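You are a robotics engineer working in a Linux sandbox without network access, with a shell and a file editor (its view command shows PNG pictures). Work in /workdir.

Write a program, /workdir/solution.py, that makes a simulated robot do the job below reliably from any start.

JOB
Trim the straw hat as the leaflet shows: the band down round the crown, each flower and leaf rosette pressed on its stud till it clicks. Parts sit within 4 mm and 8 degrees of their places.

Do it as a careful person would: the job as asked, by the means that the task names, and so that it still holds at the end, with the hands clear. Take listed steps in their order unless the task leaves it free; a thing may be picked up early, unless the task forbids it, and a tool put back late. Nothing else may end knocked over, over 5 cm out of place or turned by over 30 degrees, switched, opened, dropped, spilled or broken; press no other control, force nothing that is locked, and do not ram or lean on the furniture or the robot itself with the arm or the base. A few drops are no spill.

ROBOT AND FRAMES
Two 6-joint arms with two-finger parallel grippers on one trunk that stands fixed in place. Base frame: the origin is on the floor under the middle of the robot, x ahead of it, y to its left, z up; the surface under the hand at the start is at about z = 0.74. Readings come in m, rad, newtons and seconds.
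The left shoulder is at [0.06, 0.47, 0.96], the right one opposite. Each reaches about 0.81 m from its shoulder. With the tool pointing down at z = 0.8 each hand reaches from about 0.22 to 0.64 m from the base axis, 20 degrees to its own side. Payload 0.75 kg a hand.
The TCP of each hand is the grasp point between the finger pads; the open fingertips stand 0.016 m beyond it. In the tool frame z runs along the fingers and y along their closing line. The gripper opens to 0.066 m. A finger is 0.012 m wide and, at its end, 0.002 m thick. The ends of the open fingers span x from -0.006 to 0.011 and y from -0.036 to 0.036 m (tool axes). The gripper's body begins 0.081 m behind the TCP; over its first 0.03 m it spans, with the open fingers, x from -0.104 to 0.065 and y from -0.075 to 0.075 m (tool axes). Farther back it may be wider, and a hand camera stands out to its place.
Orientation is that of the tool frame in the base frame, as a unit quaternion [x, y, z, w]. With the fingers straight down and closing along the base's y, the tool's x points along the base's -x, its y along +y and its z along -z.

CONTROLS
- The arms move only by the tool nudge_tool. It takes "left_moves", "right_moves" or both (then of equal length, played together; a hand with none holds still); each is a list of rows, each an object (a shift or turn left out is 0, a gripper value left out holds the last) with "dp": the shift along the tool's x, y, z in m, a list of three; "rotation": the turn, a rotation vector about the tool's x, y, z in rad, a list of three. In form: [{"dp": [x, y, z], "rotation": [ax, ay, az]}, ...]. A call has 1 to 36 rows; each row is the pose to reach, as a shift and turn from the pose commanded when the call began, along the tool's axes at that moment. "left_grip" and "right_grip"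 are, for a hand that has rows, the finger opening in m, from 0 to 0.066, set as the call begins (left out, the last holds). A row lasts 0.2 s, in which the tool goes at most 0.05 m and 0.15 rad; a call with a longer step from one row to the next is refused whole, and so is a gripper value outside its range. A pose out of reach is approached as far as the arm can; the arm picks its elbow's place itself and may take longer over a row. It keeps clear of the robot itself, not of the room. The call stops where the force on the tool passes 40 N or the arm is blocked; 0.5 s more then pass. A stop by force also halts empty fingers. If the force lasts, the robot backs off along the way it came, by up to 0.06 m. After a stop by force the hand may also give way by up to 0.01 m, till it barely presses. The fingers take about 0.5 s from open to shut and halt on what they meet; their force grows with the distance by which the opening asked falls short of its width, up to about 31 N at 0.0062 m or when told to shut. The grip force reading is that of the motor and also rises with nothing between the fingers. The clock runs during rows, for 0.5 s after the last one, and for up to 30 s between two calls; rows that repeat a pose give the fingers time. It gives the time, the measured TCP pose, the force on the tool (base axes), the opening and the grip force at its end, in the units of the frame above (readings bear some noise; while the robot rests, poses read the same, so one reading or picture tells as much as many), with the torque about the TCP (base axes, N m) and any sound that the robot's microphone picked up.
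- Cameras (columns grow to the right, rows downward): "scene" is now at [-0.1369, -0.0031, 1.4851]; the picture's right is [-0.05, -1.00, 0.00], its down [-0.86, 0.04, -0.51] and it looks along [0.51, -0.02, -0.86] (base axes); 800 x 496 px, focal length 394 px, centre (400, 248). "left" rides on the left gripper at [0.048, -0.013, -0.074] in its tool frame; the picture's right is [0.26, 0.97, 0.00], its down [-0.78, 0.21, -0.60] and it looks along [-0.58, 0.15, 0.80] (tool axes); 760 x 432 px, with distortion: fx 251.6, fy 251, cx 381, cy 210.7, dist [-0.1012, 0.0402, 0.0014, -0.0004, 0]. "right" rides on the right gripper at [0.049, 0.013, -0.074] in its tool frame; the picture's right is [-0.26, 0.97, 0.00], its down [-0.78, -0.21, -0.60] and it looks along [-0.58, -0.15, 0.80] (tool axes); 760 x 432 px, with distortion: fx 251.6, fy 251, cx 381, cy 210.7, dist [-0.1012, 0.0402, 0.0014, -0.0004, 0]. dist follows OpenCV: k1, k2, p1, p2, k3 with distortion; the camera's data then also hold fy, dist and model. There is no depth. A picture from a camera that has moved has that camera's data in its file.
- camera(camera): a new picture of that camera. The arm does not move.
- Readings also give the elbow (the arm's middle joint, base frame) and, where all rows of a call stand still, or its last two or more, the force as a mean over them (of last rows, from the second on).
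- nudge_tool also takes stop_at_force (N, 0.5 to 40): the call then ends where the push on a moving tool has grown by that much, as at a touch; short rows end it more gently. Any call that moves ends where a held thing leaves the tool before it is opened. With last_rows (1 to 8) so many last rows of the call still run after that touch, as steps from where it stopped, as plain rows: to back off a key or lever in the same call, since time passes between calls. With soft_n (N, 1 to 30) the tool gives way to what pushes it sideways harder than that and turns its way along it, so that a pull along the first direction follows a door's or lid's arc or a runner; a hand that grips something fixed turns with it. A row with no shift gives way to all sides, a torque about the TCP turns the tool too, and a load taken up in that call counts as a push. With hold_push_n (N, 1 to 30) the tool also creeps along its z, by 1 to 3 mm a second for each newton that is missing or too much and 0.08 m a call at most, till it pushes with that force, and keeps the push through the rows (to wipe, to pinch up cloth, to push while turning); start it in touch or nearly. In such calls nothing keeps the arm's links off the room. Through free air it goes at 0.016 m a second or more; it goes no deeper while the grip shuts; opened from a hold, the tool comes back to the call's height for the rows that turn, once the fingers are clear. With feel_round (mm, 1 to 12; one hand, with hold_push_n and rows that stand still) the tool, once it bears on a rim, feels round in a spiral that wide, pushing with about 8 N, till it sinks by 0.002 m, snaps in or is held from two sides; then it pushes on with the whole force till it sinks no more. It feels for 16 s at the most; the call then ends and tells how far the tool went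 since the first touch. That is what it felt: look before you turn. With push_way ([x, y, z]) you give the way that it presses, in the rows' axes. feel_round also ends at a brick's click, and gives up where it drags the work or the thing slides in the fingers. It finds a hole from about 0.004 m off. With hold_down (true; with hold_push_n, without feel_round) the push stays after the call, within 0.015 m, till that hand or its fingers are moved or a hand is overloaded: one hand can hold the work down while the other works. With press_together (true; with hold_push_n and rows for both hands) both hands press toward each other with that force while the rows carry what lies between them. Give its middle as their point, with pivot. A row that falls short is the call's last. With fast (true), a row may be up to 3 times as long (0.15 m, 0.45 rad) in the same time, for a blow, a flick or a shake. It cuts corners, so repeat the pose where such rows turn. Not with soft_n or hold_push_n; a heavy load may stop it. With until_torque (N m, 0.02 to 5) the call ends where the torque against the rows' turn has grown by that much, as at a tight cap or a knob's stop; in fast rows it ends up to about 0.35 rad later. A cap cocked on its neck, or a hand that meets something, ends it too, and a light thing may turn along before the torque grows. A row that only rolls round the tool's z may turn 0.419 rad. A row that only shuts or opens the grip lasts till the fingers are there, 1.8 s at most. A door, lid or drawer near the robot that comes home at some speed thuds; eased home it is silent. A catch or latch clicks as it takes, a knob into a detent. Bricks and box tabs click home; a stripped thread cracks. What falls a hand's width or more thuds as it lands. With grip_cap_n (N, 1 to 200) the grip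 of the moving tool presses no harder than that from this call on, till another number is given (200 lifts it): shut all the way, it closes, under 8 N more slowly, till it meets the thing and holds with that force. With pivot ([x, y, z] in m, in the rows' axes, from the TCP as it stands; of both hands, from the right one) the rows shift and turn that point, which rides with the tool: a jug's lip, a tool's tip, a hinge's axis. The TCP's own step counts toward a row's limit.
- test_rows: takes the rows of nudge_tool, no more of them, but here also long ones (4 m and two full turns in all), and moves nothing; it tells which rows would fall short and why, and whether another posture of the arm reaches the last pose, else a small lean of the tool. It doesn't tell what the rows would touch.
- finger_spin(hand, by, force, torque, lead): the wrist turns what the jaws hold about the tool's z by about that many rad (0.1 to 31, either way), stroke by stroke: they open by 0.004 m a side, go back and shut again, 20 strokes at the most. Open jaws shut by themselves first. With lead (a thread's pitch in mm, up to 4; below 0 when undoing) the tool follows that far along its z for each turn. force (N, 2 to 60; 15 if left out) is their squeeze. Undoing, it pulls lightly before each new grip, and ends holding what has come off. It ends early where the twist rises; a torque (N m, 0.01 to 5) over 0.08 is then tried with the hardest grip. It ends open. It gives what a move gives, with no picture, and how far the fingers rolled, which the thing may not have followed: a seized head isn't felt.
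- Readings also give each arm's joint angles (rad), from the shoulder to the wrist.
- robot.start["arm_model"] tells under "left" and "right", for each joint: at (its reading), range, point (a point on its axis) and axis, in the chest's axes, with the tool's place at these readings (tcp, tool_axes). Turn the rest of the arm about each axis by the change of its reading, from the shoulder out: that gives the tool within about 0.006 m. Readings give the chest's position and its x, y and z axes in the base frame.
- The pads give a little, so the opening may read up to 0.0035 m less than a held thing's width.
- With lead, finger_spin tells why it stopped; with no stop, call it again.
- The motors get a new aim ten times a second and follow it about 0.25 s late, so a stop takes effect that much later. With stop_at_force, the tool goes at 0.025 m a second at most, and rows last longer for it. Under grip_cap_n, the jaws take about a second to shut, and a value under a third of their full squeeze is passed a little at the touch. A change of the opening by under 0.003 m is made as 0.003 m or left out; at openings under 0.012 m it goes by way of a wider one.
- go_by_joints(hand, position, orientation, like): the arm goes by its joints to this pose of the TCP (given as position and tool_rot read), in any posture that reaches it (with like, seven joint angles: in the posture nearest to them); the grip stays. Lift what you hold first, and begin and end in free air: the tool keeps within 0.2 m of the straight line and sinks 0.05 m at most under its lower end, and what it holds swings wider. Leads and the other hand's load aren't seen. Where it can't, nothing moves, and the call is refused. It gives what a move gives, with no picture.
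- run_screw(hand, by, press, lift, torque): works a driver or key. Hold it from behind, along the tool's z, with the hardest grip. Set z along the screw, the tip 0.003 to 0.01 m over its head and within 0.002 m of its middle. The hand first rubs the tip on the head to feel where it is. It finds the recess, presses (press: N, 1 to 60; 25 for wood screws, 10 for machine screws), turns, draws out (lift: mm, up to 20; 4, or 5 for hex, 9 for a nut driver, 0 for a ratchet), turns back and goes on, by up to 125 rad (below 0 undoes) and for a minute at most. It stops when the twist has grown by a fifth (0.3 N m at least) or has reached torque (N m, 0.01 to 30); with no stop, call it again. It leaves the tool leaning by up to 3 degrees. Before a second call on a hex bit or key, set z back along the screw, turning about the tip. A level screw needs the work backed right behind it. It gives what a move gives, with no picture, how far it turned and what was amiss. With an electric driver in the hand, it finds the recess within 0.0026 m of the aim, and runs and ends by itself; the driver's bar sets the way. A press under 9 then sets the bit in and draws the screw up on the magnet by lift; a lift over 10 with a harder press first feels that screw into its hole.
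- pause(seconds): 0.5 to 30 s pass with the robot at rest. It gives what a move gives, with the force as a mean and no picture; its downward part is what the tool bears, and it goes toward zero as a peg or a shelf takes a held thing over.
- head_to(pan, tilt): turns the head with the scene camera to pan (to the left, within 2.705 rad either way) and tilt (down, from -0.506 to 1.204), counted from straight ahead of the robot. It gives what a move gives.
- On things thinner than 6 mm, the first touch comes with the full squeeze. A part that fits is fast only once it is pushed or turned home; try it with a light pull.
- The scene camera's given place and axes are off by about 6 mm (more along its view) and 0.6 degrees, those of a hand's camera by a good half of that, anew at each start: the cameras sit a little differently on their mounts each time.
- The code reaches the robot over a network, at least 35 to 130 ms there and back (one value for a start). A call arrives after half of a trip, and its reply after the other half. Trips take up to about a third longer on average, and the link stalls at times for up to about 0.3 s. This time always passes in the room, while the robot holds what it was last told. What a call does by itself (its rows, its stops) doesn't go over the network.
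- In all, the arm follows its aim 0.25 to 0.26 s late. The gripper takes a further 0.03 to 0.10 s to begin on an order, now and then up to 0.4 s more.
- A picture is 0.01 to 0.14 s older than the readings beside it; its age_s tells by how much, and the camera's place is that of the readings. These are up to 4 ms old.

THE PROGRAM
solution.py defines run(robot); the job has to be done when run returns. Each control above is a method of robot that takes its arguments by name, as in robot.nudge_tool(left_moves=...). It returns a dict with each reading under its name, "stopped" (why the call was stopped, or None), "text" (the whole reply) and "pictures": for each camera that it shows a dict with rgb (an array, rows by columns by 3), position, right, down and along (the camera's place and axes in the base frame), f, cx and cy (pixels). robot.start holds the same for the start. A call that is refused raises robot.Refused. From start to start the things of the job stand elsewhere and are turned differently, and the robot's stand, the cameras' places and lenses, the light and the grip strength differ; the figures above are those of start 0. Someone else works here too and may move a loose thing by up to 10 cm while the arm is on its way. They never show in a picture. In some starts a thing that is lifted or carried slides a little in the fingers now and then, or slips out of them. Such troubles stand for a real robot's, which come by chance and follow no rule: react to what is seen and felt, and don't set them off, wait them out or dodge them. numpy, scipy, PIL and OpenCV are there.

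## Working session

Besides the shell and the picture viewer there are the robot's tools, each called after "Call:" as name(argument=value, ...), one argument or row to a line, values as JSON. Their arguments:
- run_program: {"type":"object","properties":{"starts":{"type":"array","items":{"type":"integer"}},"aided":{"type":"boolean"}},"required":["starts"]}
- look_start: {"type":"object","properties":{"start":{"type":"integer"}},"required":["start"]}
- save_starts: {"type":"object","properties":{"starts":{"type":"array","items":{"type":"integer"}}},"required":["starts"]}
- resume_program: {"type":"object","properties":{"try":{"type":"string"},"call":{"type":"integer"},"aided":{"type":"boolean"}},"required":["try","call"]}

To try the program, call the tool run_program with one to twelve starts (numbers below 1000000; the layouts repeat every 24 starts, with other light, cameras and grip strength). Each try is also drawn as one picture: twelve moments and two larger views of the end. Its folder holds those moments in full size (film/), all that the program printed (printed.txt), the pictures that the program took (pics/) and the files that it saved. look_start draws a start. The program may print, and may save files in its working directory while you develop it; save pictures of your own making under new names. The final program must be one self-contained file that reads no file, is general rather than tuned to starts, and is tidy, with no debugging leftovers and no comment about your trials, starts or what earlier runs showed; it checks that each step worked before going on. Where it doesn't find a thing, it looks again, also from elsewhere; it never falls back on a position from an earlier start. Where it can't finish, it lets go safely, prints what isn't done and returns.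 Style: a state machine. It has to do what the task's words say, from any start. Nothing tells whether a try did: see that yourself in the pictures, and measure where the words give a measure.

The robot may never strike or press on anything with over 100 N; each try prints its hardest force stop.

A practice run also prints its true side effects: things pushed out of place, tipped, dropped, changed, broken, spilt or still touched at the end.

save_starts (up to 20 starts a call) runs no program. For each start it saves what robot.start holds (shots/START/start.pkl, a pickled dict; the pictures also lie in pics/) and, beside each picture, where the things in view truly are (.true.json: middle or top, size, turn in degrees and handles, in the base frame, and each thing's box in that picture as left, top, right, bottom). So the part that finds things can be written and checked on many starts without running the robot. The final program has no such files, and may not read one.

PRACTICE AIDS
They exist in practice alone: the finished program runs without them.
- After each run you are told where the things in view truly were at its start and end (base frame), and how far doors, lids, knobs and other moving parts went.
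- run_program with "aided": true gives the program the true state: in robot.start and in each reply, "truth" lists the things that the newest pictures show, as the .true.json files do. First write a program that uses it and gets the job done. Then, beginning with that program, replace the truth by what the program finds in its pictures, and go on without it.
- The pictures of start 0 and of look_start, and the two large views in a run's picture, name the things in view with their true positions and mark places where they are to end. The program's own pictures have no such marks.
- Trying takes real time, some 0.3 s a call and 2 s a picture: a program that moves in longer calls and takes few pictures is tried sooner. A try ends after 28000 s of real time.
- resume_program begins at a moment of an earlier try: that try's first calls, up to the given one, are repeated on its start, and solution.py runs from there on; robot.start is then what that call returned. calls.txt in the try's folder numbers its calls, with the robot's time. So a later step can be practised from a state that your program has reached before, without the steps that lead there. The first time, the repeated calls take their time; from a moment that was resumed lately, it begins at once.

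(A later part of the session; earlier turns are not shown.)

```bash
cd /workdir/dev/src; cat a_geometry.py b1_vision.py
```

```text
"""Trims a straw hat: the band goes down round the crown, then each flower onto its stud.

The hand cameras find everything. The hat's known shape serves to correct the arms' models, and
a state machine (Job) works through the leaflet's steps and checks each of them.
"""
from collections import Counter, namedtuple

import cv2
import numpy as np
from scipy.ndimage import gaussian_filter1d, map_coordinates
from scipy.optimize import least_squares
from scipy.spatial.transform import Rotation

# Sizes in metres; heights count from the table top unless they name it.
TABLE = 0.74
BRIM_RADIUS, BRIM_HEIGHT = 0.150, 0.004
CROWN_RADIUS, CROWN_HEIGHT = 0.085, 0.076
HAT_PROFILE = np.array(
    [[0.148, 0.0], [0.150, 0.002], [0.148, 0.004]]
    + [[0.085 - 0.002 * u, 0.004 + 0.068 * u] for u in np.linspace(0, 1, 8)]
    + [[0.078, 0.076]])
STUD_CIRCLE, STUD_STEP = 0.120, np.pi / 6
STUD_DISC_RADIUS, STUD_DISC_HEIGHT = 0.007, 0.0044
PIN_HEIGHT, SEAT_HEIGHT = 0.011, 0.0048
FOOT_RADIUS = 0.009
BAND_RADIUS, BAND_HEIGHT, BAND_HOME = 0.0875, 0.032, 0.020
LEAFLET_WIDTH, LEAFLET_HEIGHT, LEAFLET_SLANT = 0.42, 0.265, 0.5
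STAND_EDGE, STAND_HEIGHT, SIDE_WALL = 0.18, 0.115, -0.625

# The kinds of flower in the leaflet's order, with their studs counted from the middle one.
Kind = namedtuple("Kind", "name width height middle studs")
RED = Kind("red rose", 0.046, 0.036, 0.0225, (0,))
WHITE = Kind("white blossom", 0.039, 0.022, 0.0175, (-1, 1))
PINK = Kind("pink rose", 0.040, 0.032, 0.021, (-2, 2))
BLUE = Kind("blue anemone", 0.039, 0.022, 0.018, (-3, 3))
LEAF = Kind("leaf rosette", 0.043, 0.024, 0.017, (-4, 4))
KIND_ON = {stud: kind for kind in (RED, WHITE, PINK, BLUE, LEAF) for stud in kind.studs}

UP = np.array([0.0, 0.0, 1.0])
FINGERS_DOWN = np.diag([-1.0, 1.0, -1.0])


class Trouble(Exception):
    """A step did not work out."""


def require(condition, problem):
    if not condition:
        raise Trouble(problem)


def expm(vector):
    return Rotation.from_rotvec(vector).as_matrix()


def logm(matrix):
    return Rotation.from_matrix(matrix).as_rotvec()


def orthonormal(matrix):
    u, _, v = np.linalg.svd(matrix)
    return u @ v


def unit(vectors):
    return vectors / (np.linalg.norm(vectors, axis=-1, keepdims=True) + 1e-12)


def wrap(angle):
    return (angle + np.pi) % (2 * np.pi) - np.pi


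def heading(angle):
    return np.array([np.cos(angle), np.sin(angle), 0.0])


def bearing(vector):
    return np.arctan2(vector[1], vector[0])


def above(point, height):
    return np.array([point[0], point[1], TABLE + height])


def apart(first, second):
    """The level distance between two points."""
    return np.linalg.norm(np.asarray(first)[..., :2] - np.asarray(second)[..., :2], axis=-1)


def tool_axes(yaw, lean=0.0):
    """The tool whose camera faces along yaw, its fingers leaning that way from straight down."""
    return expm(yaw * UP) @ expm([0.0, -lean, 0.0]) @ FINGERS_DOWN


def sample(image, pixels):
    return map_coordinates(image, [pixels[..., 1], pixels[..., 0]], order=1, mode="nearest")


def stud_point(hat, index, height=STUD_DISC_HEIGHT):
    """A stud of the hat at (x, y, direction of the middle stud); index runs from -4 to 4."""
    return above(hat, height) + STUD_CIRCLE * heading(hat[2] + index * STUD_STEP)


class View:
    """A picture with its camera's axes (as columns) and place."""

    def __init__(self, picture, axes=None, place=None):
        self.picture = picture
        self.rgb = picture["rgb"]
        if axes is None:
            axes = orthonormal(np.array([picture["right"], picture["down"], picture["along"]]).T)
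            place = np.array(picture["position"], float)
        self.axes, self.place = axes, place
        self.focal = np.array([picture["f"], picture.get("fy", picture["f"])])
        self.centre = np.array([picture["cx"], picture["cy"]])
        self.distortion = np.array(picture.get("dist", np.zeros(5)), float)

    def shifted(self, change):
        """The same picture with the camera moved by change[:3] and turned by change[3:]."""
        return View(self.picture, expm(change[3:]) @ self.axes, self.place + change[:3])

    def project(self, points):
        local = (np.asarray(points) - self.place) @ self.axes
        depth = np.maximum(local[..., 2], 1e-3)
        x, y = local[..., 0] / depth, local[..., 1] / depth
        k1, k2, p1, p2, k3 = self.distortion
        r2 = np.minimum(x * x + y * y, 6.0)
        gain = 1 + r2 * (k1 + r2 * (k2 + r2 * k3))
        x, y = (x * gain + 2 * p1 * x * y + p2 * (r2 + 2 * x * x),
                y * gain + p1 * (r2 + 2 * y * y) + 2 * p2 * x * y)
        return np.stack([x, y], -1) * self.focal + self.centre

    def contains(self, pixels, margin=6):
        size = np.array(self.rgb.shape[1::-1])
        return np.all((pixels > margin) & (pixels < size - 1 - margin), axis=-1)

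    def shows(self, pixels, margin=2):
        """Whether these pixels lie in the picture and clear of the fingers."""
        inside = self.contains(pixels, margin)
        spots = np.where(inside[..., None], pixels, 0).astype(int)
        return inside & ~self.picture["fingers"][spots[..., 1], spots[..., 0]]

    def marks(self, mask):
        """A mask as 1 and -1, with 0 where the fingers cover it."""
        return np.where(self.picture["fingers"], 0.0, 2.0 * mask - 1.0)

    def tints(self, blur=1.2):
        """How much redder and how much bluer than green each pixel is, as logarithms."""
        level = np.log(cv2.GaussianBlur(self.rgb.astype(np.float32), (0, 0), blur) + 3)
        return level[..., 0] - level[..., 1], level[..., 2] - level[..., 1]

    def local_rays(self, pixels):
        if len(pixels) == 0:
            return np.zeros((0, 3))
        normal = (np.asarray(pixels, float) - self.centre) / self.focal
        normal = cv2.undistortPointsIter(normal.reshape(-1, 1, 2), np.eye(3), self.distortion,
                                         None, None, (3, 30, 1e-9)).reshape(-1, 2)
        return unit(np.c_[normal, np.ones(len(normal))])

    def on_level(self, pixels, height):
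        """Where the rays of these pixels meet the level at this height."""
        rays = self.local_rays(pixels) @ self.axes.T
        reach = (TABLE + height - self.place[2]) / np.minimum(rays[:, 2], -1e-3)
        return self.place + rays * reach[:, None]

    def plan(self, middle, half, step, image=None):
        """The level square round a point as a picture: columns along x, rows along y."""
        count = int(round(half / step))
        x, y = np.meshgrid(*[np.arange(-count, count + 1) * step] * 2)
        pixels = self.project(middle + np.dstack([x, y, np.zeros_like(x)])).astype(np.float32)
        image = self.rgb if image is None else image
        return cv2.remap(image.astype(np.float32), pixels[..., 0], pixels[..., 1], cv2.INTER_LINEAR)


# ---------------------------------------------------------------- the cameras

def colour_gains(view):
    """The gains on red, green and blue that make the table grey."""
    pixels = view.project([[x, y, TABLE] for x in np.arange(0.25, 0.7, 0.01) for y in np.arange(-0.55, 0.4, 0.01)])
    columns, rows = pixels[view.contains(pixels)].astype(int).T
    colours = view.rgb[rows, columns].astype(np.float32)
    colours = colours[(colours.min(1) > 60) & (colours.max(1) < np.minimum(1.45 * colours.min(1), 250))]
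    if len(colours) < 30:
        return np.ones(3, np.float32)
    return np.median(colours[:, 1:2] / colours, axis=0)


def finger_edges(gap):
    """The finger edges that the hand camera sees: (start, end, side), in the tool frame."""
    edges = []
    for side in (-1, 1):
        def corner(x, y, z):
            return np.array([x / 1000, side * (gap / 2 + y / 1000), z / 1000])
        edges += [(corner(-15.56, 3.75, -24.74), corner(-1.27, -0.17, 15.26), side),
                  (corner(-1.27, -0.17, 15.26), corner(8.42, -0.17, 15.26), side),
                  (corner(8.42, 2.12, 15.26), corner(11.78, 8.59, -0.74), side)]
    return edges


def edge_offsets(profiles, offsets, span):
    """The sub-pixel place and the height of the steepest rise along each profile."""
    rise = profiles[:, span:] - profiles[:, :-span]
    weight = np.clip(rise - 0.6 * rise.max(1, keepdims=True), 0, None)
    middles = (offsets[span:] + offsets[:-span]) / 2
    return (weight * middles).sum(1) / (weight.sum(1) + 1e-9), rise.max(1)


def fit_camera_mount(view, gap):
    """Corrects a view in the tool frame by its empty fingers. Gives (view, share of edge found)."""
    edges = finger_edges(gap)
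    points, normals, owner = [], [], []
    for index, (start, end, side) in enumerate(edges):
        shares = np.linspace(0.2, 0.8, 10) if index % 3 == 1 else np.linspace(0.08, 0.92, 24)
        line = start + (end - start) * shares[:, None]
        way = unit(view.project(line + 0.01 * (end - start)) - view.project(line))
        points.append(line)
        normals.append(side * np.c_[way[:, 1], -way[:, 0]])
        owner += [index] * len(line)
    points, normals, owner = np.vstack(points), np.vstack(normals), np.array(owner)
    grey = cv2.GaussianBlur(view.rgb.astype(np.float32).mean(2), (0, 0), 0.6)

    steps = np.arange(-0.0135, 0.0136, 0.0015)
    shifts = np.stack(np.meshgrid(steps, steps, steps), -1).reshape(-1, 3)
    pixels = view.project(points[None, ::2] - shifts[:, None])
    level = np.log(grey + 20)
    contrast = sample(level, pixels + 4 * normals[::2]) - sample(level, pixels - 4 * normals[::2])
    change = np.r_[shifts[np.clip(contrast, -0.5, 0.5).mean(1).argmax()], np.zeros(3)]

    def misfit(change, rays, lines):
        moved = view.shifted(change)
        planes = unit(np.array([np.cross(a - moved.place, b - moved.place) for a, b, _ in edges]))
        return np.r_[np.sum((rays @ moved.axes.T) * planes[lines], 1) * view.focal[0],
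                     change / np.repeat([0.016, 0.013], 3)]

    for width in (7, 4, 3):
        pixels = view.shifted(change).project(points)
        offsets = np.arange(-width, width + 0.01, 0.25)
        profiles = sample(grey, pixels[:, None] + normals[:, None] * offsets[:, None])
        found, rise = edge_offsets(profiles, offsets, 8)
        good = rise > 12
        rays = view.local_rays((pixels + normals * found[:, None])[good])
        fit = least_squares(misfit, change, args=(rays, owner[good]), loss="cauchy", f_scale=0.5,
                            x_scale="jac")
        change = fit.x
    return view.shifted(change), np.sum(np.abs(fit.fun[:-6]) < 0.6) / len(points)


def finger_mask(mount, gap):
    """Where the fingers cover the picture of a view in the tool frame."""
    mask = np.zeros(mount.rgb.shape[:2], np.uint8)
    for side in (-1, 1):
        points = [[x, side * (gap / 2 + out), 0.017 - back] for back in np.linspace(0, 0.075, 16)
                  for x in (-0.003 - 0.38 * back, 0.010 + 0.21 * back) for out in (-0.001, 0.004 + 0.55 * back)]
        cv2.fillConvexPoly(mask, cv2.convexHull(mount.project(points).astype(np.int32)), 1)
    return mask > 0


# ---------------------------------------------------------------- the table from above

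PLAN_MIDDLE, PLAN_HALF, PLAN_STEP = np.array([0.5, -0.05]), 0.55, 0.005


def table_plan(views, images, height):
    """The mean of the views' images, laid on a level; pixels of value 0 do not count."""
    plans = np.array([view.plan(above(PLAN_MIDDLE, height), PLAN_HALF, PLAN_STEP, image)
                      for view, image in zip(views, images)])
    return plans.sum(0) / (np.abs(plans).sum(0) + 0.5)


def disc(radius):
    steps = np.arange(-32, 33) * PLAN_STEP
    return (np.hypot(*np.meshgrid(steps, steps)) < radius).astype(np.float32)


def peak(plan, height):
    row, column = np.unravel_index(plan.argmax(), plan.shape)
    return above(PLAN_MIDDLE - PLAN_HALF + PLAN_STEP * np.array([column, row]), height)


# ---------------------------------------------------------------- the hat

def spot_hat(views):
    """The rough middle of the round patch of straw colour, or None."""
    masks = [view.marks((blue < -0.3) & (np.abs(red - 0.1) < 0.2))
             for view in views for red, blue in [view.tints()]]
    round_patch = disc(BRIM_RADIUS)
    score = cv2.filter2D(table_plan(views, masks, 0.02), -1, round_patch / round_patch.sum())
    return peak(score, 0.0)[:2] if score.max() > 0.15 else None


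def straw_outline(view, hat):
    """Rays (camera frame) along the hat's outline where the bare table lies behind it."""
    image = cv2.GaussianBlur(view.rgb.astype(np.float32), (0, 0), 0.6)
    yellow = np.log((image[..., 1] + 8) / (image[..., 2] + 8))
    light = image.mean(2)
    plain = (light > 65) & (yellow < 0.25)
    if plain.sum() < 500:
        return np.zeros((0, 3))
    table = np.median(yellow[plain])
    mask = cv2.morphologyEx(((yellow > table + 0.25) & (light > 33)).astype(np.uint8),
                            cv2.MORPH_OPEN, np.ones((3, 3)))
    tint = image[..., 1] - image[..., 2] * np.exp(table)
    offsets = np.arange(-5, 5.01, 0.25)
    outline = [np.zeros((0, 2))]
    for contour in cv2.findContours(mask, cv2.RETR_EXTERNAL, cv2.CHAIN_APPROX_NONE)[0]:
        area = cv2.contourArea(contour, True)
        if abs(area) < 3000:
            continue
        line = gaussian_filter1d(contour[:, 0].astype(float), 3, axis=0, mode="wrap")
        way = unit(np.roll(line, -1, 0) - np.roll(line, 1, 0))
        outward = np.sign(area) * np.c_[way[:, 1], -way[:, 0]]
        across = line[:, None] + outward[:, None] * offsets[:, None]
        profiles = sample(tint, across)
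        found, _ = edge_offsets(-profiles, offsets, 4)
        good = ((sample(light, across[:, -1]) > 55) & (np.abs(profiles[:, -1]) < 8)
                & (np.abs(found) < 3) & view.contains(line))
        outline.append((line + outward * found[:, None])[good][::3])
    rays = view.local_rays(np.vstack(outline))
    return rays[np.abs(outline_misfit(view, rays, hat, metric=True)) < 0.13]


def outline_misfit(view, rays, hat, metric=False):
    """How far outside the hat's surface each ray passes, in pixels or in metres."""
    rays = rays @ view.axes.T
    reach = (TABLE + HAT_PROFILE[:, 1] - view.place[2]) / np.minimum(rays[:, 2:], -1e-3)
    spots = view.place[:2] + rays[:, None, :2] * reach[..., None] - hat[:2]
    outside = np.linalg.norm(spots, axis=2) - HAT_PROFILE[:, 0]
    row, nearest = np.arange(len(rays)), outside.argmin(1)
    if metric:
        return outside[row, nearest]
    radial = unit(spots[row, nearest])
    normal = unit(np.cross(np.c_[-radial[:, 1], radial[:, 0], np.zeros(len(rays))], rays))
    slant = np.abs(np.sum(normal[:, :2] * radial, 1))
    return outside[row, nearest] * slant / reach[row, nearest] * view.focal[0]


def find_stud(view, guess, search):
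    """Looks for the rim of a stud's disc near a point. Gives its middle, or None."""
    step = 0.0004
    patch = view.plan(guess, search + 0.011, step)
    level = np.log(cv2.GaussianBlur(patch, (0, 0), 1.0) + 8)
    colour = np.dstack([level[..., 1] - level[..., 2], level[..., 0] - level[..., 1], level[..., 1]])
    usable = ((patch[..., 0] > 22) & (colour[..., 0] > -0.15) & (colour[..., 1] > -0.04)
              & (view.plan(guess, search + 0.011, step, view.picture["fingers"]) < 0.5))
    usable = cv2.erode(usable.astype(np.uint8), np.ones((7, 7))) > 0
    if usable.mean() < 0.3:
        return None
    grain = np.vstack([(colour[5:] - colour[:-5])[usable[5:] & usable[:-5]],
                       (colour[:, 5:] - colour[:, :-5])[usable[:, 5:] & usable[:, :-5]]])
    typical = grain
    for _ in range(4):
        whiten = np.linalg.cholesky(np.linalg.inv(typical.T @ typical / len(typical) + 2e-5 * np.eye(3)))
        typical = grain[np.sum((grain @ whiten) ** 2, 1) < 9]
    colour, usable = (colour @ whiten).astype(np.float32), usable.astype(np.float32)

    count = int(round(search / step))
    corner = patch.shape[0] // 2 - count

    def displaced(image, offset):
        warp = np.c_[np.eye(2), corner + offset / step]
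        return cv2.warpAffine(image, warp, (2 * count + 1,) * 2,
                              flags=cv2.INTER_LINEAR | cv2.WARP_INVERSE_MAP)

    sight = guess - view.place
    pin_hides_rim = np.linalg.norm(sight[:2]) > -0.4 * sight[2]
    scores = []
    for angle in np.arange(32) * np.pi / 16:
        way = heading(angle)[:2]
        if pin_hides_rim and way @ unit(sight[:2]) > 0.85:
            continue
        jump = (displaced(colour, way * (STUD_DISC_RADIUS + 0.0007))
                - displaced(colour, way * (STUD_DISC_RADIUS - 0.0007)))
        scores.append(displaced(usable, way * STUD_DISC_RADIUS) * np.log1p(np.sum(jump ** 2, 2) / 3))
    score = cv2.GaussianBlur(np.mean(scores, 0), (0, 0), 0.7)
    row, column = np.unravel_index(score.argmax(), score.shape)
    if min(row, column) == 0 or max(row, column) == 2 * count or score.max() - np.median(score) < 1.15:
        return None
    peak = [index + 0.5 * (a - c) / (a - 2 * b + c) - count
            for index, (a, b, c) in ((column, score[row, column - 1:column + 2]),
                                     (row, score[row - 1:row + 2, column]))]
    return guess + step * np.r_[peak, 0.0]


def behind_crown(view, hat, points):
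    """Whether the crown stands between the camera and these points."""
    start, way = points[..., :2] - hat[:2], view.place[:2] - points[..., :2]
    top = (TABLE + CROWN_HEIGHT - points[..., 2]) / (view.place[2] - points[..., 2])
    nearest = np.clip(-np.sum(start * way, -1) / (np.sum(way * way, -1) + 1e-12), 0, np.maximum(top, 0))
    return (top > 0) & (np.linalg.norm(start + way * nearest[..., None], axis=-1) < CROWN_RADIUS - 0.001)


def in_sight(view, hat, point):
    """Whether a view shows the brim round this point well enough to tell a stud there."""
    around = point + 0.009 * np.array([heading(angle) for angle in np.arange(6) * np.pi / 3])
    return (np.linalg.norm(point - view.place) < 0.27 and view.shows(view.project(around)).all()
            and not behind_crown(view, hat, around).any())


def stud_near(view, hat, guess, search):
    """A stud close to a point, if one shows on the circle of studs; else None."""
    stud = find_stud(view, guess, search) if in_sight(view, hat, guess) else None
    return stud if stud is not None and abs(apart(stud, hat) - STUD_CIRCLE) < 0.003 else None


def centre_hat(views, guess):
    """The hat's middle near a guess, by its outline in well placed views; None without a fit."""
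    outlines = [straw_outline(view, guess) for view in views]
    if sum(map(len, outlines)) < 40:
        return None

    def misfit(middle):
        return np.concatenate([outline_misfit(view, rays, middle) for view, rays in zip(views, outlines)])

    middle = guess[:2]
    for scale in (10, 1.5):
        fit = least_squares(misfit, middle, loss="cauchy", f_scale=scale, x_scale=0.001)
        middle = fit.x
    return middle if np.sum(np.abs(fit.fun) < 2.5) > max(30, 0.4 * len(fit.fun)) else None


def hat_direction(views, middle, flowers):
    """The direction of the middle stud, by the studs, flowers and bare places on the brim; or None."""
    placed = [flower for flower in flowers if abs(apart(flower.spot, middle) - STUD_CIRCLE) < 0.008]
    studs = [stud_near(view, middle, stud_point([*middle, 0.0], index), 0.017)
             for view in views for index in np.arange(0, 12, 0.5)]
    marks = [stud for stud in studs if stud is not None] * 3 + [flower.spot for flower in placed]
    if len(marks) < 5:
        return None
    phases = np.array([12 * bearing(mark[:2] - middle) for mark in marks])
    phase = np.angle(np.sum(np.exp(1j * phases)))
    hat = np.r_[middle, (phase + np.median(wrap(phases - phase))) / 12]

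    scores = np.zeros(12)
    for slot in range(12):
        point, indices = stud_point(hat, slot), (slot - np.arange(12) + 6) % 12 - 6
        near = [flower for flower in flowers if apart(flower.spot, point) < 0.04]
        for flower in near:
            if apart(flower.spot, point) < 0.012:
                scores += [2 * (KIND_ON.get(index) is flower.kind) for index in indices]
        if not near:
            votes = [-0.4 if stud_near(view, hat, point, 0.007) is None else 1.0
                     for view in views if in_sight(view, hat, point)]
            scores += np.clip(sum(votes), -1, 1) * np.where(np.abs(indices) <= 4, 1, -1)
    second, best = np.argsort(scores)[-2:]
    return hat[2] + best * STUD_STEP if scores[best] - scores[second] > 1.5 else None


def fit_hat(view, hat, doubt, free_studs=()):
    """Places a hand camera against the hat by its outline and its free studs.

    doubt is the expected error of the view's place and turn. Gives the corrected view and the
    information matrix that the picture holds on it; None without a good fit.
    """
    rays = straw_outline(view, hat)
    if len(rays) < 40:
        return None
    seen = {}

    def misfit(change):
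        moved = view.shifted(change)
        studs = [2 * (moved.project(stud_point(hat, index)) - pixel) for index, pixel in seen.items()]
        return np.concatenate([outline_misfit(moved, rays, hat)] + studs
                              + [0.3 * change / np.repeat(doubt, 3)])

    def solve(change, scales):
        for scale in scales:
            fit = least_squares(misfit, change, loss="cauchy", f_scale=scale, x_scale="jac", max_nfev=25)
            change = fit.x
        return fit

    fit = solve(np.zeros(6), (8, 2, 0.5))
    rays = rays[np.abs(fit.fun[:len(rays)]) < 1.0]
    if len(rays) < 40:
        return None
    moved = view.shifted(fit.x)
    turns = {}
    for index in free_studs:
        guess = stud_point(hat, index)
        stud = stud_near(moved, hat, guess, 0.01)
        if stud is not None:
            seen[index] = moved.project(stud)
            turns[index] = wrap(bearing(guess[:2] - hat[:2]) - bearing(stud[:2] - hat[:2]))
    change = fit.x
    if seen:
        turn = sorted(turns.values())[len(turns) // 2]
        seen = {index: pixel for index, pixel in seen.items() if abs(turns[index] - turn) < 0.02}
        spin, middle = expm(turn * UP), above(hat, 0.0)
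        change = np.r_[middle + spin @ (moved.place - middle) - view.place, logm(spin @ expm(change[3:]))]
    fit = solve(change, (2, 0.7))
    slope = fit.jac[:-6]
    return view.shifted(fit.x), slope.T @ slope / 0.3 ** 2


# ---------------------------------------------------------------- a flower in the fingers

def find_foot(view, guess, search):
    """Finds the middle of the underside of an upright flower's green foot by its front rim, or None."""
    image = cv2.GaussianBlur(view.rgb.astype(np.float32), (0, 0), 0.6)
    soft = cv2.GaussianBlur(image, (0, 0), 1.0) + 6
    green = np.clip(np.log(soft[..., 1] / np.maximum(0.93 * soft[..., 0], 1.15 * soft[..., 2])), -0.05, 0.2)
    sight = unit(guess - view.place)
    side = unit(np.cross(UP, sight))
    angles = bearing(-sight) + np.radians(np.arange(-84, 85, 4))
    rim = FOOT_RADIUS * np.array([heading(angle) for angle in angles])

    def outline(middle):
        pixels = view.project(middle + rim)
        way = unit(np.gradient(pixels, axis=0))
        outward = np.c_[way[:, 1], -way[:, 0]]
        return pixels, outward * np.sign(np.sum(outward * (pixels - view.project(middle))))

    steps = np.arange(-search, search + 1e-6, 0.0005)
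    shifts = (steps[:, None, None] * side + steps[None, :, None] * np.cross(sight, side)).reshape(-1, 3)
    outward = outline(guess)[1][5:-5]
    pixels = view.project(guess + shifts[:, None] + rim[5:-5])
    score = (sample(green, pixels - 2.5 * outward) - sample(green, pixels + 2.5 * outward)).mean(1)
    if score.max() < 0.09:
        return None
    middle = guess + shifts[score.argmax()]

    def misfit(middle, edges):
        pixels, outward = outline(middle)
        return np.r_[np.sum((edges - pixels) * outward, 1)[good], 30 * (middle - guess) @ sight]

    for width in (4, 3, 3):
        pixels, outward = outline(middle)
        offsets = np.arange(-width, width + 0.01, 0.25)
        across = pixels[:, None] + outward[:, None] * offsets[:, None]
        found, rise = edge_offsets(sample(image[..., 0] + image[..., 1], across), offsets, 6)
        edges = pixels + outward * found[:, None]
        beyond = sample(soft[..., 1], edges + 3 * outward) / sample(soft[..., 0], edges + 3 * outward)
        good = ((sample(green, edges - 2.5 * outward) > 0.04) & (beyond > 0.65) & (beyond < 1.08)
                & (rise > 0.4 * np.median(rise)))
        if good.sum() < 18:
            return None
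        fit = least_squares(misfit, middle, args=(edges,), loss="cauchy", f_scale=0.4, x_scale=0.001)
        middle = fit.x
    return middle if np.sum(np.abs(fit.fun) < 0.6) >= 18 else None
```

```bash
cd /workdir/dev/src; cat b2_things.py
```

```text
# ---------------------------------------------------------------- the things on the table

Flower = namedtuple("Flower", "kind spot doubt")


def find_flowers(view, hat):
    """The flowers that a view shows whole, each with the spot that it stands on."""
    red, blue = view.tints()
    pale = (blue < -0.055) & (blue > -0.36) & (np.abs(red - 0.06) < 0.08)
    masks = {PINK: (red > 0.35) & (blue > -0.2), LEAF: (red < -0.15) & (blue < -0.25),
             BLUE: blue - red > 0.33, WHITE: pale}
    flowers = []
    for kind, mask in masks.items():
        mask = cv2.morphologyEx(mask.astype(np.uint8), cv2.MORPH_OPEN, np.ones((3, 3)))
        mask = cv2.morphologyEx(mask, cv2.MORPH_CLOSE, np.ones((5, 5)))
        for contour in cv2.findContours(mask, cv2.RETR_EXTERNAL, cv2.CHAIN_APPROX_NONE)[0]:
            if len(contour) < 40 or view.shows(contour[:, 0]).mean() < 0.9:
                continue
            hull = cv2.convexHull(contour)
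            inside = cv2.fillConvexPoly(np.zeros_like(mask), hull, 1) > 0
            colour = view.rgb[inside & (mask > 0)].mean(0)
            if mask[inside].mean() < 0.45 or (kind is WHITE and blue[inside].min() > -0.4):
                continue
            flower = measure_flower(view, hat, RED if colour[0] > 2.7 * colour[1] else kind, hull[:, 0])
            if flower is not None:
                flowers.append(flower)
    return flowers


def measure_flower(view, hat, kind, outline):
    """The flower that has this outline in a view; None if its size or shape is wrong."""
    rays = view.local_rays(outline) @ view.axes.T
    sight = unit(rays.mean(0))
    side = unit(np.cross(view.axes[:, 1], sight))
    frame = np.c_[side, np.cross(sight, side)]
    shape = cv2.moments((1000 * rays @ frame / (rays @ sight)[:, None]).astype(np.float32))
    if shape["m00"] < 100 or sight[2] > -0.4:
        return None
    sight = unit(sight + frame @ [shape["m10"], shape["m01"]] / shape["m00"] / 1000)
    for floor, radius in ((CROWN_HEIGHT, CROWN_RADIUS - 0.01), (BRIM_HEIGHT, BRIM_RADIUS), (0.0, np.inf)):
        distance = (TABLE + floor + kind.middle - view.place[2]) / sight[2]
        spot = above(view.place + distance * sight, floor)
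        if apart(spot, hat) < radius:
            break
    spread = np.linalg.eigvalsh([[shape["mu20"], shape["mu11"]], [shape["mu11"], shape["mu02"]]])
    narrow, wide = 4 * np.sqrt(np.abs(spread) / shape["m00"]) / 1000 * distance / kind.width
    if narrow < 0.5 or not 0.72 < wide < 1.3:
        return None
    return Flower(kind, spot, distance / -sight[2])


def band_wall(poses):
    """Sections through the wall of bands in these poses (middle, tilt about x and y)."""
    wall = np.array([radius * heading(angle) + height * UP for angle in np.arange(48) * np.pi / 24
                     for radius in (BAND_RADIUS - 0.001, BAND_RADIUS + 0.001)
                     for height in (-BAND_HEIGHT / 2, BAND_HEIGHT / 2)])
    turns = expm(np.c_[poses[:, 3:], np.zeros(len(poses))])
    return (poses[:, None, :3] + wall @ turns.transpose(0, 2, 1)).reshape(len(poses), 48, 4, 3)


def band_colours(view):
    """How blue each pixel is, from 0 to 1, and the logarithm of its red."""
    red, blue = view.tints(0.8)
    return np.clip((blue - red - 0.04) / 0.1, 0, 1), np.log(cv2.GaussianBlur(view.rgb[..., 0], (0, 0), 0.8) + 10)


def band_edges(view, hat, walls):
    """The corners of these sections as pixels, each with the way across its rim and away from
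    the wall, the wall's width in pixels, and whether it shows as an edge of the band."""
    pixels = view.project(walls)
    across = unit(np.roll(pixels, 1, 1) - np.roll(pixels, -1, 1))[..., ::-1] * [1, -1]
    beyond = np.sum(pixels * across, -1, keepdims=True) - across @ pixels.swapaxes(2, 3)
    sign = np.sign(beyond.sum(-1, keepdims=True))
    across, beyond = across * sign, beyond * sign
    shown = (beyond.min(-1) > -0.01) & view.shows(pixels, 8) & ~behind_crown(view, hat, walls - 0.004 * UP)
    return pixels, across, beyond.max(-1), shown


def band_match(view, colours, hat, walls, reach):
    """For each band: how many of its edge points part dark blue from something lighter, and how many show.

    The two sides are compared at reach pixels from the edge.
    """
    blue, light = colours
    pixels, across, width, shown = band_edges(view, hat, walls)
    outer = pixels[shown] + reach * across[shown]
    inner = pixels[shown] - np.minimum(reach, width[shown] / 2)[:, None] * across[shown]
    match = np.zeros(shown.shape)
    match[shown] = (np.tanh(np.maximum(sample(light, outer) - sample(light, inner), 0) / 0.3)
                    * (0.3 + 0.7 * sample(blue, inner)))
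    return np.array([match.sum((1, 2)), shown.sum((1, 2))])


def refine_band(views, colours, hat, pose, doubt):
    """Draws the band's pose onto the steepest edges near its rims."""
    def misfit(change):
        walls = band_wall((pose + change * doubt)[None])
        return np.concatenate([np.sum((view.project(walls[chosen]) - found) * across, 1)
                               for view, chosen, found, across in edges] + [0.5 * change])

    change = np.zeros(5)
    for reach in (8, 5, 3):
        offsets, edges = np.arange(-reach, reach + 0.01, 0.5), []
        for view, (_, light) in zip(views, colours):
            pixels, across, _, chosen = band_edges(view, hat, band_wall((pose + change * doubt)[None]))
            pixels, across = pixels[chosen], across[chosen]
            found, rise = edge_offsets(sample(light, pixels[:, None] + across[:, None] * offsets[:, None]), offsets, 4)
            chosen[chosen] = good = rise > 0.1
            edges.append((view, chosen, (pixels + across * found[:, None])[good], across[good]))
        change = least_squares(misfit, change, loss="cauchy", f_scale=reach / 3, max_nfev=10).x
    return pose + change * doubt


def fit_band(views, hat, pose, doubt):
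    """Fits the band's pose (middle, tilt about x and y) to its edges in the views.

    Gives the share of its outline that was found, and the pose, which is None if that is too little.
    """
    colours = [band_colours(view) for view in views]

    def match(poses, reach):
        walls = band_wall(poses)
        found, shown = sum(band_match(view, colour, hat, walls, reach) for view, colour in zip(views, colours))
        sunk = np.maximum(TABLE - 0.003 - walls[..., 2].min((1, 2)), 0)
        return found - 20 * sunk * shown, shown

    mean, spread = np.zeros(5), np.eye(5)
    chance = np.random.default_rng(0)
    for reach in np.geomspace(8, 2, 10):
        changes = chance.multivariate_normal(mean, spread, 200)
        found, shown = match(pose + changes * doubt, reach)
        best = changes[np.argsort(found - 0.1 * shown - 0.1 * np.sum(changes ** 2, 1))[-20:]]
        mean, spread = best.mean(0), 0.4 * spread + 0.6 * (best - mean).T @ (best - mean) / len(best)
    pose = refine_band(views, colours, hat, pose + mean * doubt, doubt)
    found, shown = match(pose[None], 2)
    share = found[0] / max(shown[0], 25)
    return share, pose if share > 0.3 else None


def find_band(views, hat):
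    """Looks on the crown and all over the table for the band. Gives its pose, or None."""
    ring = 6 * disc(BAND_RADIUS + 0.006) - 6 * disc(BAND_RADIUS - 0.006) - disc(BAND_RADIUS + 0.03)
    marks = [view.marks(band_colours(view)[0] > 0.5) for view in views]
    middles = [peak(cv2.filter2D(np.maximum(table_plan(views, marks, height), 0), -1, ring), height)
               for height in (0.016, 0.04, 0.08)]
    fits = [fit_band(sorted(views, key=lambda view: np.linalg.norm(view.place - middle))[:6], hat,
                     np.r_[middle, 0, 0], [0.01, 0.01, 0.01, 0.12, 0.12])
            for middle in middles + [above(hat, 0.06), above(hat, BAND_HOME)] if middle[1] < 0.5]
    return max(fits, key=lambda fit: fit[0])[1]


def band_point(pose, outward, height):
    """The point of the band's wall that lies this way from its middle and this far above it."""
    return pose[:3] + expm(np.r_[pose[3:], 0.0]) @ (BAND_RADIUS * heading(outward) + height * UP)


def find_leaflet(views, hat):
    """Finds the leaflet behind the hat by its long lower edge: (x, y, direction of its back) or None."""
    edges = []
    for view in views:
        light = np.log(cv2.GaussianBlur(view.rgb.mean(2), (0, 0), 0.8) + 10)
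        level = view.plan(above(PLAN_MIDDLE, 0.0), PLAN_HALF, PLAN_STEP, np.where(view.picture["fingers"], 0, light))
        level[level < 4.0] = np.nan
        edges.append(np.clip(np.roll(level, -2, 1) - np.roll(level, 2, 1), -0.25, 0.25))
    edge = np.nansum(edges, 0) / (np.isfinite(edges).sum(0) + 0.5)
    x = PLAN_MIDDLE[0] - PLAN_HALF + PLAN_STEP * np.arange(edge.shape[1])
    best, leaflet = 0.05, None
    for turn in np.radians(np.arange(-15, 15.1, 1.5)):
        line = np.zeros((101, 101), np.float32)
        end = np.round(LEAFLET_WIDTH / 2 / PLAN_STEP * heading(turn + np.pi / 2)[:2]).astype(int)
        cv2.line(line, (50 - end).tolist(), (50 + end).tolist(), 1.0)
        score = cv2.filter2D(edge, -1, line / line.sum()) * ((x > hat[0] + 0.1) & (x < 0.8))
        if score.max() > best:
            best, leaflet = score.max(), np.r_[peak(score, 0.0)[:2], turn]
    return leaflet
```

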